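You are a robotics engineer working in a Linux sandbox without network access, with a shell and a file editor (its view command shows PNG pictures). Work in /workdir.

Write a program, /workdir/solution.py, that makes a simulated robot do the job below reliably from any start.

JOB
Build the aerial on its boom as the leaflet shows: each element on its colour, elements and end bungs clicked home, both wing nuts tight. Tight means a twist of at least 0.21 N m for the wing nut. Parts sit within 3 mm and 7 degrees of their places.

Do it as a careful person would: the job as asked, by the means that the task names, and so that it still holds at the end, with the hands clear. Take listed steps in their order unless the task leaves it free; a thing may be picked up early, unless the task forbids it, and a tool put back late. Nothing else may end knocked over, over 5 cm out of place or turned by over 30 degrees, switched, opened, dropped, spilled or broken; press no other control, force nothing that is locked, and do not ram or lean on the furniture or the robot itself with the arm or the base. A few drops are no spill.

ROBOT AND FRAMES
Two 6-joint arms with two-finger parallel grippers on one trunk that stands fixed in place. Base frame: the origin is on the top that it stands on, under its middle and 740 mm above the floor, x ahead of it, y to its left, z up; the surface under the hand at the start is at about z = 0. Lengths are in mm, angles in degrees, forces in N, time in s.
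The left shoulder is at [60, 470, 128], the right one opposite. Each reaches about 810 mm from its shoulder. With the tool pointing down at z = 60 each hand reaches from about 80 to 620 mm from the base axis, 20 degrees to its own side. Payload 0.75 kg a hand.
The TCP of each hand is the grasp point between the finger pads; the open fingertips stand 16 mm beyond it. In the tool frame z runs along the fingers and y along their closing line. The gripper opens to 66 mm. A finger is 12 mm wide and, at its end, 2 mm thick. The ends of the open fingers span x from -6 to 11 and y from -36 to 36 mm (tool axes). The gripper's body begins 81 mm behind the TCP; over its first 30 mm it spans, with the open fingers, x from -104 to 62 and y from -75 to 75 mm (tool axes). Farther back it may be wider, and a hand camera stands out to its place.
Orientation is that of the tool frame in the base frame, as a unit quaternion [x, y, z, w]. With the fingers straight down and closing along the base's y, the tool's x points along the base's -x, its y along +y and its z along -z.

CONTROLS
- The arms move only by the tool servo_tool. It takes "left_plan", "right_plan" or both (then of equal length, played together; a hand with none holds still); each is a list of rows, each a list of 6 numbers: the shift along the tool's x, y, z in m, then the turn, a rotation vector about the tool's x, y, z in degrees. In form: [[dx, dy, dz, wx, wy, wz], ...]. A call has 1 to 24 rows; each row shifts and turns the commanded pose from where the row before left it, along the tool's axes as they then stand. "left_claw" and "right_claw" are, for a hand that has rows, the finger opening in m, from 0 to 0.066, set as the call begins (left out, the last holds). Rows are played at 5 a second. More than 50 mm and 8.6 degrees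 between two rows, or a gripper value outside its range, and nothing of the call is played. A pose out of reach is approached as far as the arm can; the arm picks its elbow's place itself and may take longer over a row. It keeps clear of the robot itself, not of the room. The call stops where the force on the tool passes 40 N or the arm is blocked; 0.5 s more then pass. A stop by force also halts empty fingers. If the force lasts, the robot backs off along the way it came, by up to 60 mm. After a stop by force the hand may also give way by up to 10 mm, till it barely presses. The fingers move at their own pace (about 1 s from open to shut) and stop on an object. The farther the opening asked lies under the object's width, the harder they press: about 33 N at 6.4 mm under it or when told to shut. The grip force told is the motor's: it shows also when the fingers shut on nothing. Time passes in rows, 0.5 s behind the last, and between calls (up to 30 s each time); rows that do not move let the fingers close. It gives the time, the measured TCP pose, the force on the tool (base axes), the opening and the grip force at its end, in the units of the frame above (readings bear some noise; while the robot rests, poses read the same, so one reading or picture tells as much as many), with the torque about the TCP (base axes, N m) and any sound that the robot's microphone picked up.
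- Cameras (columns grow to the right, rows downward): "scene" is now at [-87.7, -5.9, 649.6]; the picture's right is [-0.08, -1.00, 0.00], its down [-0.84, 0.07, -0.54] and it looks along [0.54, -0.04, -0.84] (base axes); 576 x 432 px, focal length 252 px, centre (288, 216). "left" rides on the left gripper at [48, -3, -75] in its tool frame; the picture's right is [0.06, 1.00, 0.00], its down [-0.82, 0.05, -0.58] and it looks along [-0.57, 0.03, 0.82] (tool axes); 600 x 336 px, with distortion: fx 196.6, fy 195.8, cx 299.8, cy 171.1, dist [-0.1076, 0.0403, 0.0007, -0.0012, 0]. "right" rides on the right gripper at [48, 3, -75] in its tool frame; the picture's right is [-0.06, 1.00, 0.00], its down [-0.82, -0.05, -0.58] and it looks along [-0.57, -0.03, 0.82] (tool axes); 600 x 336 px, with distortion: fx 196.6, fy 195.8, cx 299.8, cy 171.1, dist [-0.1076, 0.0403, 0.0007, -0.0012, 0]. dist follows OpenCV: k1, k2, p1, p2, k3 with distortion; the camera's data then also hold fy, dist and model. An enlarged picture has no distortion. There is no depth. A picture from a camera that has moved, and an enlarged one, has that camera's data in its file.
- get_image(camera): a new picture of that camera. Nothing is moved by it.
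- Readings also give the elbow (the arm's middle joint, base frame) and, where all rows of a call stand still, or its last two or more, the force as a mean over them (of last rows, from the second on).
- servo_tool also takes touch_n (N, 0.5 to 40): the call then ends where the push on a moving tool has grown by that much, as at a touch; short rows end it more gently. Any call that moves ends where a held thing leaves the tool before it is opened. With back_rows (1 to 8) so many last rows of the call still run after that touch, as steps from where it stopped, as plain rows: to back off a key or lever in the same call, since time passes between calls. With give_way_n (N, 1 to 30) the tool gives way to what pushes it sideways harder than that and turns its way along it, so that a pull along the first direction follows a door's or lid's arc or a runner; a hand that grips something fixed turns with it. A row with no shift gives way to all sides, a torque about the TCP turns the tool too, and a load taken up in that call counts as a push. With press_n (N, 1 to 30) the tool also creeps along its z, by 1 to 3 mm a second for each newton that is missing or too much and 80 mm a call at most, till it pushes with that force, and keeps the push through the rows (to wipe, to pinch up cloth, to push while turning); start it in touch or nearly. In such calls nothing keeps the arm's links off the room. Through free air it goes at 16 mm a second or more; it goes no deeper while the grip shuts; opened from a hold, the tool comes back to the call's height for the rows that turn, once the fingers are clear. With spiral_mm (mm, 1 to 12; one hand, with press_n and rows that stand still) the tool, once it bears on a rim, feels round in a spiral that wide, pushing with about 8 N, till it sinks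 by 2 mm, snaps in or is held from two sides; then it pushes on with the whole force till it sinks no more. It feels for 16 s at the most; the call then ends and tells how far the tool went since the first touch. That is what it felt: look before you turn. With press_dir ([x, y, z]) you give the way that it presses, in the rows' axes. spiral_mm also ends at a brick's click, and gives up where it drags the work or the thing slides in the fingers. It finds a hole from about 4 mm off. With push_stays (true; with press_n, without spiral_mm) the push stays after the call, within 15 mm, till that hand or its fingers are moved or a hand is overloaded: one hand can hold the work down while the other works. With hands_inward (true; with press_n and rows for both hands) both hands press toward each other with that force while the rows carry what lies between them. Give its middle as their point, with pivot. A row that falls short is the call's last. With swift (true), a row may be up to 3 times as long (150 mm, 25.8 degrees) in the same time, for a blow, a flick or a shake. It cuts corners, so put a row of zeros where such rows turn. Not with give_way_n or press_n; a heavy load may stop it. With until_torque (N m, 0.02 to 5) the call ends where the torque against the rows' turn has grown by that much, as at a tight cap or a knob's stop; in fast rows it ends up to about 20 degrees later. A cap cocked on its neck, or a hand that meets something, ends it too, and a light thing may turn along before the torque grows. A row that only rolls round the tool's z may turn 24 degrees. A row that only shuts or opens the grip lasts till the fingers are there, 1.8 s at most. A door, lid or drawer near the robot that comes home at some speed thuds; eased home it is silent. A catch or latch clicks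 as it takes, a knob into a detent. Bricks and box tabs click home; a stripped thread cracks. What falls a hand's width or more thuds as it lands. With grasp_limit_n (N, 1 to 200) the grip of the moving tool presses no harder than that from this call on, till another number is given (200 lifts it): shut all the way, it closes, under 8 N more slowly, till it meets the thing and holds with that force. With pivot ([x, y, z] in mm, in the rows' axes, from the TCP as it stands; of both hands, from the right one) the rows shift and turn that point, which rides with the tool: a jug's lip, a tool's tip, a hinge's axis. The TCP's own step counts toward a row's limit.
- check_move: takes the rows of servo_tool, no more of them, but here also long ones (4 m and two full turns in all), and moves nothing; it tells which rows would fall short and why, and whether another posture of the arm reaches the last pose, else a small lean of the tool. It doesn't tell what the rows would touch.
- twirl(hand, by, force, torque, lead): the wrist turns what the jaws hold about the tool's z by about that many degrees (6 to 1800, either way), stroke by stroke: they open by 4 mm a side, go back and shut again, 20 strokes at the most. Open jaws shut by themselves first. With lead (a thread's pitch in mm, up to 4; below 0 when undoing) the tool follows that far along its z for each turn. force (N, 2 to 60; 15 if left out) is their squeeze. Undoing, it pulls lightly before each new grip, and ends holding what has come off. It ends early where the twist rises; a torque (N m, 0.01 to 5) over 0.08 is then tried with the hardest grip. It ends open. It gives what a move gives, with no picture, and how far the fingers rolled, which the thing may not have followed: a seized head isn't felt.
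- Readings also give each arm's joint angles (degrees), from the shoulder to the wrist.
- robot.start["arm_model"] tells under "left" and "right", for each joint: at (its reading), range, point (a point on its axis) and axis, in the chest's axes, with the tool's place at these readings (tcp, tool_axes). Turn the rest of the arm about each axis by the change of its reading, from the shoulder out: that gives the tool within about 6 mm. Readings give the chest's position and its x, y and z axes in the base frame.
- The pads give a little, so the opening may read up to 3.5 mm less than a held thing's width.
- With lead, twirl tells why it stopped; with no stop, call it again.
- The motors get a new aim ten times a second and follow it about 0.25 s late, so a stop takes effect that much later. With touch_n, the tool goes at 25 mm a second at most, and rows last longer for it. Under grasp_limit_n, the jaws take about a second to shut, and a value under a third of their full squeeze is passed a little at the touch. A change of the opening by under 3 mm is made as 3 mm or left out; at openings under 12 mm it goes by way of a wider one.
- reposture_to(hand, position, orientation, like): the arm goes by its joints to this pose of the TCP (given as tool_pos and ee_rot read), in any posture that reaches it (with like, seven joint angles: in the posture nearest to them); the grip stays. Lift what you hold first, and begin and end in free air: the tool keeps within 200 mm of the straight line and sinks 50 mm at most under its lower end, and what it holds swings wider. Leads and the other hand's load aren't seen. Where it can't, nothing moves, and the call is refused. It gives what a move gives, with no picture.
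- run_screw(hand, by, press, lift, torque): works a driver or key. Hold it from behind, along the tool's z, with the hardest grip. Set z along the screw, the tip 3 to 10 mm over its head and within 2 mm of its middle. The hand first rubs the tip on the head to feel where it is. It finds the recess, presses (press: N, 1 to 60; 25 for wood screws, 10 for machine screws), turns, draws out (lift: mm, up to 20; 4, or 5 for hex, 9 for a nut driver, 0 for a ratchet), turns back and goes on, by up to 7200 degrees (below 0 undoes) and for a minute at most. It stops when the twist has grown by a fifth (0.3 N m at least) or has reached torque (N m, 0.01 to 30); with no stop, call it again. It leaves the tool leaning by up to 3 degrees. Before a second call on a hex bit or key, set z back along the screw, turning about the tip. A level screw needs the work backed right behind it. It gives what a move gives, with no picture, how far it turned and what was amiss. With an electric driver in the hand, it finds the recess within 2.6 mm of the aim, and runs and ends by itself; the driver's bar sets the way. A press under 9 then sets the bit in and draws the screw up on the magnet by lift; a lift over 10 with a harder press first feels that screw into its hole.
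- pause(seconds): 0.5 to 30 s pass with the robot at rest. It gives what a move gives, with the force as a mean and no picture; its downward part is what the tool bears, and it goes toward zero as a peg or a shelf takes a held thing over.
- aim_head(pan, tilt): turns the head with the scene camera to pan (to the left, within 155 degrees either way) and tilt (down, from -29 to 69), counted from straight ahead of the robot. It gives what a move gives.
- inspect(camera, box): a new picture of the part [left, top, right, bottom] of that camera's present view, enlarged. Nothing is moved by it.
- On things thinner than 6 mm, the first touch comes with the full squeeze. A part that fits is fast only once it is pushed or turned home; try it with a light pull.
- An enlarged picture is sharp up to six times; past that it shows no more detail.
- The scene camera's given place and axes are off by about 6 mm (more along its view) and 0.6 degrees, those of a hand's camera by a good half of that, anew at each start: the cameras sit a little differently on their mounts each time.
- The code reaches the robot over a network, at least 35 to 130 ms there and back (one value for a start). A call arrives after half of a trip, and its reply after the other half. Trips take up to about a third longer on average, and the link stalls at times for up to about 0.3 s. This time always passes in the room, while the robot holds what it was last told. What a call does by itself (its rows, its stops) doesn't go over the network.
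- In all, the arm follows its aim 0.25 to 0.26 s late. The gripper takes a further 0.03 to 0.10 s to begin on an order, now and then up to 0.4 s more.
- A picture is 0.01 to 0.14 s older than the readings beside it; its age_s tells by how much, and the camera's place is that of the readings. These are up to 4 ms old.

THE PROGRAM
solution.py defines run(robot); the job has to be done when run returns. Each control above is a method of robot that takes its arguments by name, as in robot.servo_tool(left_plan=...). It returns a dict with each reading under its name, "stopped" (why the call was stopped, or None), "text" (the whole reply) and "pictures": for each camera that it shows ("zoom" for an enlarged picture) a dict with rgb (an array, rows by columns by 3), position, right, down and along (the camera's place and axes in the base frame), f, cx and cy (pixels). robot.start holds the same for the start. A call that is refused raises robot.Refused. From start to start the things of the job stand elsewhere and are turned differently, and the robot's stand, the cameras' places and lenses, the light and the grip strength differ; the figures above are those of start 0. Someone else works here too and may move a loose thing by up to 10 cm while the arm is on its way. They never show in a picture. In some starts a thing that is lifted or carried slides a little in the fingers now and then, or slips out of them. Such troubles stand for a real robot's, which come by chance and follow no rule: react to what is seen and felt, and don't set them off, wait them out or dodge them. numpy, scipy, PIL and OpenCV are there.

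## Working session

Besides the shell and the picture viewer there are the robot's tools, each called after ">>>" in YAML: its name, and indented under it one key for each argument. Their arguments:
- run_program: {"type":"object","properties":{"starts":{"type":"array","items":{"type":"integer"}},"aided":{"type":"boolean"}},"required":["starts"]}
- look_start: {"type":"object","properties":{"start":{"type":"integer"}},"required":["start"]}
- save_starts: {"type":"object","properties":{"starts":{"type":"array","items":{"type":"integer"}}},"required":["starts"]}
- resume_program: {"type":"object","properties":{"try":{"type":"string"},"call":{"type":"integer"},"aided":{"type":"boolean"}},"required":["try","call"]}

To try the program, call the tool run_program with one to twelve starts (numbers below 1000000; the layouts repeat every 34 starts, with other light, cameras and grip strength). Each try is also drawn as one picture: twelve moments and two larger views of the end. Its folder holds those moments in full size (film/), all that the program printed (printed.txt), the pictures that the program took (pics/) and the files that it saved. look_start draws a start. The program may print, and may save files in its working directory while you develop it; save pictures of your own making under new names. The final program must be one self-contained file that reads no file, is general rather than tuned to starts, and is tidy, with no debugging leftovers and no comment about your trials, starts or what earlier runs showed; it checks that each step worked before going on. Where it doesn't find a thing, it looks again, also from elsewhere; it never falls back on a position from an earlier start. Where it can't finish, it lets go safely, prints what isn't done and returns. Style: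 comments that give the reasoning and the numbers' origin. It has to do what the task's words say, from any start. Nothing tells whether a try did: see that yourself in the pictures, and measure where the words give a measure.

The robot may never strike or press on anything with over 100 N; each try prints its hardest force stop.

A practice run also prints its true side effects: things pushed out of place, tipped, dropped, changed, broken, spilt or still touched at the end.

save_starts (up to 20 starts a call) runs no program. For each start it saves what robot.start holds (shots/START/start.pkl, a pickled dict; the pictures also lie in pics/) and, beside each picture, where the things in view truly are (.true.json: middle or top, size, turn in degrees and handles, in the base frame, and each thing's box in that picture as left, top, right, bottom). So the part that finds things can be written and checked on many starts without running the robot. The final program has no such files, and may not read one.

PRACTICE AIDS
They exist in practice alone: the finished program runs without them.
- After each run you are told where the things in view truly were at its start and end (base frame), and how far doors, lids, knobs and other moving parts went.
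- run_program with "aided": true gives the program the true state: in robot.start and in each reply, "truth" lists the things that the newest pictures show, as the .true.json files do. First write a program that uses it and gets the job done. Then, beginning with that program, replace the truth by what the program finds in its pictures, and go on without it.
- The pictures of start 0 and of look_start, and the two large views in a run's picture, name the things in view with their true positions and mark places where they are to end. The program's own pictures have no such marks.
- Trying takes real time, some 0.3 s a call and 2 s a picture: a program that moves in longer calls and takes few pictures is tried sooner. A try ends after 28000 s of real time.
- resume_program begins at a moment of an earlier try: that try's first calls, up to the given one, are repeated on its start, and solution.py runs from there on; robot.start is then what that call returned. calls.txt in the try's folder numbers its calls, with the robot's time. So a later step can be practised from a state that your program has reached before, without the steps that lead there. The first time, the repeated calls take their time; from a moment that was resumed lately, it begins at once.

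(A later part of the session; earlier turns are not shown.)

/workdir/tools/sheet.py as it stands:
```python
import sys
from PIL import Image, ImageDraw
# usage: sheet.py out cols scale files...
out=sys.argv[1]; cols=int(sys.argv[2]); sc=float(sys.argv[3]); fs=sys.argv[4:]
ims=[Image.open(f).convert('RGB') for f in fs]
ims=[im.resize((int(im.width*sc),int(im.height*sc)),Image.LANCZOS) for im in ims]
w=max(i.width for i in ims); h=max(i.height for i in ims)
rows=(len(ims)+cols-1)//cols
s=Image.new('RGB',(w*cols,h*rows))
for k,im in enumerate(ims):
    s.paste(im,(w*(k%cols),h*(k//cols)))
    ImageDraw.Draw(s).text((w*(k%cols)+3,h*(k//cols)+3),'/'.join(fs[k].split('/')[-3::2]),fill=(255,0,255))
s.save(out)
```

View /tmp/s.png

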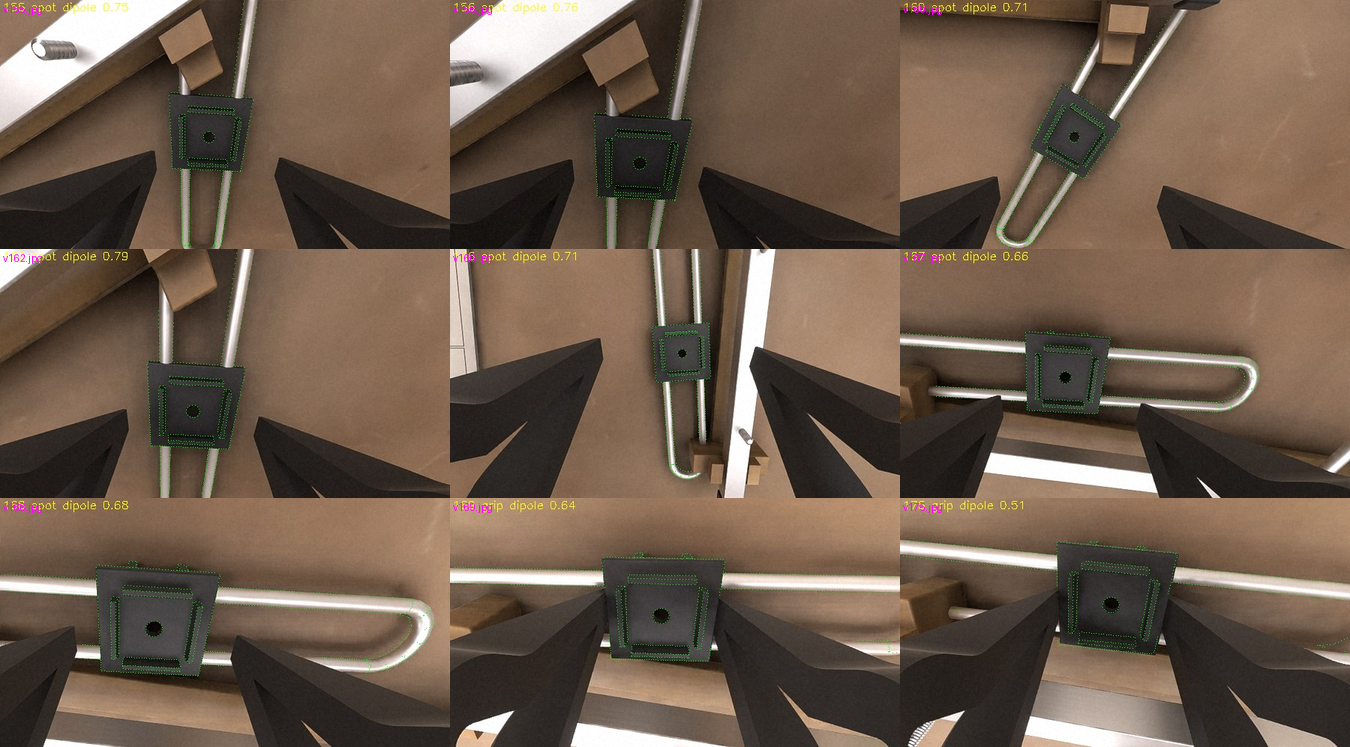

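```bash
cd /workdir; grep -E "^MOVE|Trying|calib |gone|search" runs/070_start139/trace.txt | cut -c1-260 | head -70
```

```text
[v3]  search reflector [  29. -699.] 0.12 0.0
[v4]  search reflector [  24. -713.] 0.07 0.0
[v5]  search reflector [  19. -727.] 0.09 0.09
[v6]  search reflector [  12. -739.] 0.09 0.08
[v7]  search reflector [427. 390.] 0.2 0.17
[v8]  search reflector [365. 285.] 0.61 0.61
[v9]  search dipole [  29. -699.] 0.1 0.0
[v10]  search dipole [  24. -713.] 0.12 0.0
[v11]  search dipole [  19. -727.] 0.11 0.0
[v12]  search dipole [  12. -739.] 0.12 0.0
[v13]  search dipole [427. 390.] 0.62 0.62
[v14]  search red element [ 305. -492.] 0.71 0.69
[v15]  search yellow element [ 285. -312.] 0.6 0.6
[v16]  search green element [ 424. -237.] 0.73 0.71
[v17]  search blue element [ 611. -405.] 0.77 0.73
[v18]  search white element [ -80. -143.] 0.2 0.05
[v19]  search white element [ 365. -588.] 0.56 0.56
[v20]  search cover [  37. -229.] 0.94 0.92
[v21]  search block [ 456. -160.] 0.81 0.8
[v22]  search first bung [270. 132.] 0.84 0.84
[v23]  search second bung [ 280. -136.] 0.87 0.87
[v24]  search first nut [ -79. -709.] 0.04 0.0
[v25]  search first nut [116. -89.] 0.75 0.66
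[v26]  search second nut [ -79. -709.] 0.03 0.0
[v27]  search second nut [348. -28.] 0.65 0.47
[v28][v29][v30][v31][v32][v33][v34]calib left [-0.6  -0.28 -0.37  0.52  0.69  1.65 -0.4   4.67 -0.93  0.05  0.34 -0.01  1.   -0.12  0.01 -0.26 -0.12  0.02] [array([ 1.8,  0.8,  3. ,  1. ,  0.4, -0.4]), array([-0.2,  0.1,  0.2, -0. , -0. ,  0. ]), array([ 0. , 
[v35][v36][v37][v38][v39][v40][v41]calib right [ -1.24  -0.79   0.12   2.1   -2.4    3.9  -15.97   2.03   2.68  -0.2    0.78  -0.01   1.78   0.21   0.45  -0.05  -0.25   0.04] [array([-0.2,  0.1,  0.6,  0.1, -0.2, -0.1]), array([ 2.4, -0.2,  2.3,  0. ,  1.6, -0
MOVE 102 block right 0 mount [ 459. -162.    8.] [230. -50.]
MOVE 132 block right 0 mount [230. -48.   8.] [170.  10.]
MOVE 164 block left 0 mount [170.  10.   9.] [170.  10.]
MOVE 194 block left 0 mount [171.   9.   7.] [170.  10.]
MOVE 222 block left 0 mount [169.  11.   8.] [170.  10.]
MOVE 251 block left 0 mount [170.  10.   8.] [170.  10.]
MOVE 281 block left 0 mount [168.  10.   7.] [170.  10.]
MOVE 312 block left 0 mount [169.   9.   7.] [170.  10.]
MOVE 341 block left 0 mount [169.  11.   7.] [170.  10.]
Trying again: the block is not where it was
[v93]  search block [228. -50.] 0.86 0.84
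MOVE 359 block right 0 mount [227. -50.   8.] [170.  10.]
MOVE 385 block left 0 mount [170.  11.   9.] [170.  10.]
MOVE 411 block left 0 mount [170.   8.   7.] [170.  10.]
MOVE 440 block left 0 mount [172.  10.   7.] [170.  10.]
MOVE 470 block left 0 mount [169.  10.   7.] [170.  10.]
MOVE 498 block left 0 mount [170.  10.   7.] [170.  10.]
MOVE 527 block left 0 mount [170.  11.   7.] [170.  10.]
MOVE 556 block left 0 mount [170.  11.   8.] [170.  10.]
MOVE 584 block left 0 mount [170.  11.   7.] [170.  10.]
MOVE 613 block left 0 mount [170.  11.   7.] [170.  10.]
MOVE 643 block left 0 mount [170.   9.   7.] [170.  10.]
MOVE 674 block left 0 mount [169.  11.   7.] [170.  10.]
MOVE 699 block left 0 mount [170.   8.   8.] [170.  10.]
MOVE 728 block left 0 mount [171.  10.   8.] [170.  10.]
MOVE 758 block left 0 mount [171.  10.   7.] [170.  10.]
MOVE 789 block left 0 mount [170.  11.   7.] [170.  10.]
MOVE 818 block left 0 mount [169.  10.   7.] [170.  10.]
MOVE 849 block left 0 mount [170.  10.   7.] [170.  10.]
MOVE 881 block left 0 mount [169.  11.   8.] [170.  10.]
MOVE 910 block left 0 mount [170.   9.   7.] [170.  10.]
MOVE 939 block left 0 mount [170.  10.   8.] [170.  10.]
```

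```bash
cd /workdir; grep -E "calib (left|right)" runs/070_start141/trace.txt | cut -c1-200;  awk '/red element right/{f=1} f' runs/070_start141/trace.txt | sed 's/; the commanded pose is now the measured one//g; s/(the readings are from after the stop)//' | cut -c1-260 | head -100
```

```text
[v25][v26][v27][v28][v29][v30][v31]calib left [ -0.61   0.32  -0.54   1.44  -2.38  -0.6  -13.17  -5.82   0.29   0.04   0.07  -0.01   1.13  -0.04   0.06   0.12   0.06  -0.01] [array([ 0.9,  0.7,  0.3, 
[v32][v33][v34][v35][v36][v37][v38]calib right [ 0.01 -0.47  0.31 -1.19  0.16  0.62 -5.39 -4.02  4.29 -0.31  0.72  0.    3.36 -0.03 -1.93 -0.17 -0.23  0.01] [array([ 1.5,  0.5,  1. , -0.2,  1.8, -0.2]
MOVE 418 red element right 12 move [ 315. -336.    9.] [ 326. -340.]
[v96]  spot red element 0.75 [-0.73  0.33  0.97  0.94  0.61  0.28]
[v97]  spot red element 0.8 [-0.11 -0.18  0.22 -0.12  0.07 -0.01]
  closed 21.6 22 [ 0.56  0.63 -0.32 -0.07 -0.12  0.15]
[v98]  grip red element 0.73 [ 1.91  0.12  0.64  1.29  0.44 -0.83] 21.3
[v99]  grip red element 0.72 [ 0.01 -0.06 -0.06  0.26  0.    0.11] 21.3
[v100]  spot red element 0.77 [-0.54  3.68  1.51  0.8   0.48  1.72]
STATE 434 wall 772 cpu 101 sim 803
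[v101]  slide 0.83 [-0.28 -0.94 -0.26  0.02 -0.    0.01] -0.0
MOVE 442 red element right 10 move [ 320. -346.   10.] [ 320. -350.]
[v102]  spot red element 0.72 [ 0.68 -0.04 -1.07  0.04 -0.22  0.91]
[v103]  spot red element 0.77 [-0.25 -0.25  0.   -0.18 -0.18 -0.22]
  closed 21.1 22 [ 0.88  0.44  0.53  0.2   0.13 -0.22]
[v104]  grip red element 0.73 [ 3.99 -0.35 -0.19  1.1   0.23 -0.4 ] 21.1
[v105]  grip red element 0.69 [ 0.46  0.03 -0.13 -0.32  1.33 -0.01] 21.1
[v106]  spot red element 0.64 [-0.38 -2.83  0.77 -0.05 -0.46  2.22]
STATE 463 wall 813 cpu 106 sim 853
[v107]  slide 0.83 [-0.28 -0.95 -0.26  0.02 -0.    0.  ] -0.0
MOVE 472 red element right 0 mount [ 320. -353.   13.] mount
[v108]  spot red element 0.71 [-0.31  0.63 -0.79  0.39  0.2   0.58]
[v109]  spot red element 0.78 [-0.16 -0.1   0.22 -0.06  0.35 -0.01]
  closed 17.1 18 [-0.06  0.13 -0.57 -0.09  0.32 -0.09]
[v110]  grip red element 0.74 [-0.17  0.01 -1.18 -0.09 -0.8   0.21] 17.1
[v111]  grip red element 0.68 [ 0.1  -0.03 -0.27  0.07  0.    0.07] 17.1
  aerial 0.72 [ 1.05  0.13 -0.76] [-0.52  1.48  0.07]
[v112]  boom 0.75 [ 1.03  0.19 -0.76] [-0.7   1.8   0.05]
  push 4 [-2.53  0.85  1.05  0.34 -0.45  0.15] [-3.02 -3.33 14.2 ] False
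  push 10 [-4.42  0.97 -0.68  0.1   0.12  0.26] [-7.12 -7.49 18.22] False
  push 15 [-4.32  1.17 -0.78  0.1   0.12  0.26] [-3.36 -2.59 25.28] False
  push 20 [-4.22  1.27 -0.88  0.1   0.12  0.26] [-3.15 -1.74 32.65] False
  push 24 [-4.22  1.26 -0.9   0.22  0.24  0.26] [-4.89 -4.8  30.7 ] False
  push 27 [-4.12  1.36 -0.9   0.22  0.24  0.26] [-5.95 -6.13 30.31] False
  push 30 [-4.12  1.37 -0.9   0.22  0.24  0.37] [-5.12 -5.18 32.11] False
[v113]  grip red element 0.66 [ 6.66 -0.11 -5.12  0.37 32.86  0.08] 17.1
Trying again: the red element can't be mounted as it is held
[v114]  grip red element 0.7 [ 0.4  -0.02 -0.41  0.14  1.27 -0.04] 17.1
[v115]  grip red element 0.78 [-0.11 -0.02  0.11  0.04 -0.03 -0.08] 17.1
[v116]  spot red element 0.81 [-0.86  3.54  2.19  0.91  0.23 -0.6 ]
STATE 517 wall 904 cpu 113 sim 945
[v117]  slide 0.83 [ 0.09  0.71 -0.1   0.02 -0.    0.01] 1.0
MOVE 526 red element right 0 mount [289. -17.  14.] mount
[v118]  spot red element 0.67 [-0.75  0.34 -0.61  0.35 -0.14  0.25]
[v119]  spot red element 0.78 [-0.04  0.05 -0.55 -0.25  0.14 -0.05]
  closed 17.1 18 [ 0.19 -0.6  -0.27 -0.37  0.23  0.18]
[v120]  grip red element 0.73 [ 1.39 -0.03 -0.73 -0.   -0.53  0.2 ] 17.1
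[v121]  grip red element 0.68 [ 0.14  0.   -0.23  0.02  0.02 -0.03] 17.1
  aerial 0.74 [-0.75  0.55 -0.56] [-0.37  1.21  0.11]
[v122]  boom 0.78 [-0.79  0.61 -0.58] [-0.51  1.49  0.1 ]
  push 4 [-2.09  0.37  2.79  0.52  0.04 -0.15] [-4.06 -4.06 16.54] False
  push 10 [-3.71  0.49 -1.59  0.17  0.26 -0.03] [-3.26 -2.44 21.04] False
  push 15 [-3.72  0.58 -1.7   0.29  0.26 -0.03] [-3.89 -3.16 24.  ] False
  push 20 [-3.62  0.58 -1.8   0.29  0.26 -0.03] [-2.27 -1.51 29.16] False
  push 24 [-3.52  0.68 -1.82  0.4   0.38  0.09] [-2.56 -1.38 32.32] False
  push 27 [-3.52  0.69 -1.82  0.29  0.38  0.08] [-5.17 -5.27 28.32] False
    #561 [963] servo_tool {'right_plan': 5} t=1016 p=[363.9  -7.2  61.7] q=[  56.1   45.5    0.    51.1    1.7   83.4 -124.8] F=[-3.03 -0.99 38.99] T=[ 0.04 -0.07  0.01] w=17.1 g=33 STOP stopped in row 5 (right hand): the force on the tool passed its limit at 
  push 30 [-3.32  0.58 -1.42  0.4   0.38  0.08] [-3.03 -0.99 38.99] False
[v123]  grip red element 0.57 [ 5.17  0.06 -5.1  -0.05 28.08 -0.32] 17.1
[v124]  grip red element 0.76 [ 1.08 -0.06 -1.04  0.43  5.19  0.51] 17.1
Trying again: the red element sits too deep in the fingers
[v125]  grip red element 0.75 [-0.04 -0.02  0.07 -0.   -0.03  0.01] 17.1
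[v126]  grip red element 0.75 [ 0.11  0.01 -0.22  0.   -0.11 -0.07] 17.1
[v127]  spot red element 0.79 [-0.72  2.54  0.5   0.64 -0.06 -2.69]
STATE 577 wall 996 cpu 121 sim 1052
[v128]  slide 0.83 [ 0.34  0.59  0.12  0.01 -0.01  0.01] 0.2
MOVE 586 red element right 0 mount [439. -78.  12.] mount
[v129]  spot red element 0.7 [-0.71  0.57 -0.61 -1.04  0.09  0.09]
[v130]  spot red element 0.75 [ 0.19 -0.19 -0.5  -0.2   0.1   0.05]
  closed 17.1 18 [ 0.41 -0.02 -0.29 -0.1  -0.23  0.26]
[v131]  grip red element 0.77 [ 2.21 -0.02  0.03 -0.15  3.4   0.34] 17.1
[v132]  grip red element 0.71 [-0.25  0.03 -0.91  0.   -3.29 -0.15] 17.1
  aerial 0.81 [-0.52  1.09 -0.21] [-0.22  0.66  0.07]
[v133]  boom 0.82 [-0.54  1.11 -0.17] [-0.31  0.77  0.08]
  push 4 [-3.41  0.54 -1.64  0.14  0.71  0.21] [-8.1  -7.07 13.58] False
  push 10 [-3.71  0.54 -2.05  0.14  0.82  0.21] [-3.47 -0.72 21.75] False
  push 15 [-3.72  0.64 -2.14  0.14  0.71  0.21] [-5.73 -3.99 23.36] False
  push 20 [-3.82  0.45 -1.93  0.25  0.6   0.44] [-3.19 -0.56 30.97] False
  push 24 [-3.82  0.45 -1.93  0.25  0.6   0.44] [-5.56 -4.71 29.97] False
  push 27 [-3.82  0.55 -1.94  0.14  0.71  0.44] [-6.3  -5.49 28.08] False
  push 30 [-3.82  0.55 -2.04  0.14  0.71  0.44] [-5.76 -5.39 31.13] False
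[v134]  grip red element 0.61 [ 4.96  0.09 -5.27 -0.29 27.47 -0.19] 17.1
[v135]  grip red element 0.75 [ 1.08 -0.08 -1.12  0.53  4.79  0.32] 17.1
Trying again: the red element sits too deep in the fingers
[v136]  grip red element 0.74 [-0.01 -0.01  0.01 -0.02 -0.05  0.04] 17.1
[v137]  grip red element 0.74 [ 0.06 -0.01 -0.07  0.03 -0.1  -0.11] 17.1
[v138]  spot red element 0.83 [ 1.14  4.15  0.23  0.58  0.12 -0.96]
STATE 634 wall 1092 cpu 130 sim 1160
[v139]  slide 0.83 [ 0.36  0.03  0.1   0.01 -0.01  0.01] -0.3
MOVE 643 red element right 0 mount [441. -76.  12.] mount
[v140]  spot red element 0.71 [-0.7   0.25 -0.17 -0.94  0.02  0.04]
[v141]  spot red element 0.73 [-0.06 -0.06 -0.26 -0.06  0.06  0.09]
  closed 17.1 18 [ 0.58 -0.68 -0.83  0.28 -0.06 -0.  ]
[v142]  grip red element 0.76 [ 2.31 -0.02 -0.86 -0.01 -0.43  0.29] 17.1
[v143]  grip red element 0.68 [ 0.05  0.01 -0.07 -0.04 -0.   -0.01] 17.1
  aerial 0.79 [-0.1   1.23 -0.43] [-0.28  0.6   0.05]
[v144]  boom 0.79 [-0.11  1.26 -0.44] [-0.39  0.72  0.07]
  push 4 [-2.16  0.93  2.14 -0.02  0.26  0.12] [-5.32 -5.76 14.05] False
  push 10 [-3.69  0.83 -1.25 -0.14  0.38  0.13] [-5.32 -5.79 16.58] False
  push 15 [-3.69  0.93 -1.35 -0.14  0.38  0.13] [-3.54 -2.95 23.06] False
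  push 20 [-3.69  0.93 -1.36 -0.14  0.49  0.13] [-4.76 -5.56 22.37] False
  push 24 [-3.69  0.94 -1.46 -0.14  0.49  0.24] [-2.28 -2.   30.16] False
```

```bash
cd /workdir/runs/070_start141; python3 ../../tools/sheet.py /tmp/s.png 3 0.9 v111.jpg v112.jpg v113.jpg v132.jpg v133.jpg v134.jpg; grep -E '^#(59[5-9]|60[0-9]|61[0-9]) ' log.txt | cut -c1-220; grep -E "calib right" trace.txt | cut -c1-900
```

```text
#595 [1013] servo_tool {'right_plan': 4} t=1077 p=[439.  -74.1  28.3] q=[ 45.9  45.5   0.   57.6   1.   76.8 138. ] F=[1.7 0.2 0.8] T=[-0.02  0.01 -0.01] w=32.1 g=0 | 
#596 [1013] servo_tool {'right_plan': 4} t=1078 p=[440.5 -74.1  28. ] q=[ 45.9  45.5   0.   57.7   0.7  76.5 137.8] F=[-1.7 -1.9 -1.1] T=[ 0.09 -0.08 -0.01] w=32.1 g=0 | 
#597 [1015] servo_tool {'right_claw': 0.0, 'right_plan': 7} t=1080 p=[440.6 -74.2  28.2] q=[ 45.9  45.5   0.   57.6   0.6  76.5 137.8] F=[-1.17 -1.37 -0.22] T=[ 0.07 -0.05 -0.03] w=17.1 g=33 | 
#598 [1017] servo_tool {'right_plan': 12} t=1083 p=[438.9 -74.9  80.2] q=[ 45.9  43.7   0.   50.9   0.8  85.9 137.8] F=[ 2.5  2.7 -0.8] T=[-0.02  0.04 -0.02] w=17.1 g=33 | 
#599 [1018] inspect {'camera': 'right', 'box': [133, 69, 457, 251]} | 
#600 [1023] servo_tool {'right_plan': 24} t=1089 p=[396.9 -46.4 130.7] q=[50.9 41.6  0.  45.   1.6 94.1 28.4] F=[4.6 5.2 1.8] T=[-0.08  0.03  0.01] w=17.1 g=34 | 
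#601 [1027] servo_tool {'right_plan': 24} t=1095 p=[346.9 -20.3 131. ] q=[ 56.4  39.1   0.   49.6   2.7  92.  -96.9] F=[ 0.7  2.3 -1.2] T=[ 0.15 -0.03 -0.01] w=17.1 g=33 | 
#602 [1029] servo_tool {'right_plan': 10} t=1098 p=[336.2 -15.9  94.5] q=[  57.6   38.5    0.    57.6    3.    84.  -123.7] F=[-2.5 -2.7 -0.6] T=[ 0.08 -0.06 -0.02] w=17.1 g=33 | 
#603 [1030] inspect {'camera': 'right', 'box': [133, 69, 457, 251]} | 
#604 [1031] inspect {'camera': 'right', 'box': [184, 16, 373, 122]} | 
#605 [1034] servo_tool {'right_plan': 8} t=1101 p=[367.1  -6.6  88.4] q=[  56.    44.9    0.    47.1    1.2   87.4 -124.9] F=[-1.9 -2.6 -1. ] T=[ 0.08 -0.01 -0.02] w=17.1 g=33 | 
#606 [1035] servo_tool {'right_plan': 7} t=1103 p=[366.9  -7.   75. ] q=[  56.    44.9    0.    49.6    1.2   84.8 -124.7] F=[-2.4 -4.9 -1.1] T=[ 0.08 -0.05 -0.01] w=17.1 g=33 | 
#607 [1038] servo_tool {'right_plan': 9} t=1105 p=[367.5  -7.1  72.5] q=[  55.9   44.     0.    51.8    1.3   82.5 -124.7] F=[-2.4 -2.8  7.7] T=[-0.19 -0.05 -0.03] w=17.1 g=33 | 
#608 [1040] servo_tool {'right_plan': 9} t=1108 p=[364.   -6.8  62. ] q=[  56.    45.6    0.    50.8    1.9   83.6 -125. ] F=[-8.1  -7.07 13.58] T=[ 0.   -0.19 -0.05] w=17.2 g=33 | 
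#609 [1042] servo_tool {'right_plan': 6} t=1109 p=[363.7  -6.8  61.6] q=[  56.1   45.6    0.    50.9    2.    83.5 -125. ] F=[-3.47 -0.72 21.75] T=[-0.06 -0.19 -0.02] w=17.1 g=34 | 
#610 [1044] servo_tool {'right_plan': 5} t=1111 p=[363.7  -6.7  61.5] q=[  56.1   45.6    0.    51.     2.    83.4 -125. ] F=[-5.73 -3.99 23.36] T=[ 0.11 -0.24 -0.09] w=17.1 g=33 | 
#611 [1046] servo_tool {'right_plan': 5} t=1112 p=[363.6  -6.9  61.7] q=[  56.1   45.4    0.    51.4    2.    83.1 -125.2] F=[-3.19 -0.56 30.97] T=[ 0.21 -0.25 -0.08] w=17.1 g=33 | 
#612 [1048] servo_tool {'right_plan': 5} t=1114 p=[363.6  -6.9  61.7] q=[  56.1   45.4    0.    51.3    2.    83.1 -125.2] F=[-5.56 -4.71 29.97] T=[ 0.15 -0.26  0.02] w=17.1 g=33 | 
#613 [1050] servo_tool {'right_plan': 5} t=1116 p=[363.6  -6.8  61.7] q=[  56.1   45.5    0.    51.2    2.    83.2 -125.2] F=[-6.3  -5.49 28.08] T=[ 0.28 -0.28  0.02] w=17.1 g=33 | 
#614 [1052] servo_tool {'right_plan': 5} t=1117 p=[363.6  -6.8  61.6] q=[  56.1   45.5    0.    51.2    2.    83.3 -125.2] F=[-5.76 -5.39 31.13] T=[ 0.3  -0.24  0.  ] w=17.1 g=33 | 
#615 [1056] servo_tool {'right_plan': 16} t=1121 p=[363.9  -6.9  62.1] q=[  55.9   45.5    0.    51.     2.3   83.4 -125.4] F=[-5.11 -6.33  4.97] T=[-0.03 -0.11 -0.11] w=17.1 g=33 | 
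#616 [1058] servo_tool {'right_plan': 4} t=1122 p=[364.   -6.9  62.1] q=[  55.9   45.5    0.    51.     2.3   83.4 -125.4] F=[-4.76 -5.62  4.34] T=[ 0.02 -0.1  -0.07] w=17.1 g=32 | 
#617 [1059] servo_tool {'right_plan': 5} t=1124 p=[363.7  -6.8  62.1] q=[  55.8   45.6    0.    50.9    2.7   83.6 -125.7] F=[0.63 0.17 3.25] T=[ 0.07 -0.17  0.04] w=17.1 g=33 | 
#618 [1062] servo_tool {'right_plan': 10} t=1127 p=[362.8  -8.2  84.7] q=[  55.7   45.5    0.    46.7    2.8   88.8 -125.7] F=[1.3 1.5 1.2] T=[-0.1   0.1  -0.02] w=17.1 g=33 | 
#619 [1063] servo_tool {'right_plan': 7} t=1129 p=[332.5 -17.4  74. ] q=[  58.6   38.8    0.    60.9    0.8   80.8 -121.9] F=[-1.7 -1.5 -1. ] T=[ 0.12 -0.05 -0.02] w=17.1 g=33 | 
[v32][v33][v34][v35][v36][v37][v38]calib right [ 0.01 -0.47  0.31 -1.19  0.16  0.62 -5.39 -4.02  4.29 -0.31  0.72  0.    3.36 -0.03 -1.93 -0.17 -0.23  0.01] [array([ 1.5,  0.5,  1. , -0.2,  1.8, -0.2]), array([-0.6, -0.1, -0.9,  0.1, -0.3, -0. ]), array([ 0.2, -0.3,  0.1,  0.1,  0.1,  0. ]), array([-0.9,  0.4, -0.3, -0.2, -0.6, -0.1]), array([-1.4,  1.2,  0.1,  0.1, -0.6, -0.1]), array([ 2. , -0.7,  1.8, -0. ,  1.2,  0.1]), array([-0.1, -0.5,  0.1,  0.3, -0.3,  0. ])] [True, True, True, True, True, True, True]
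```

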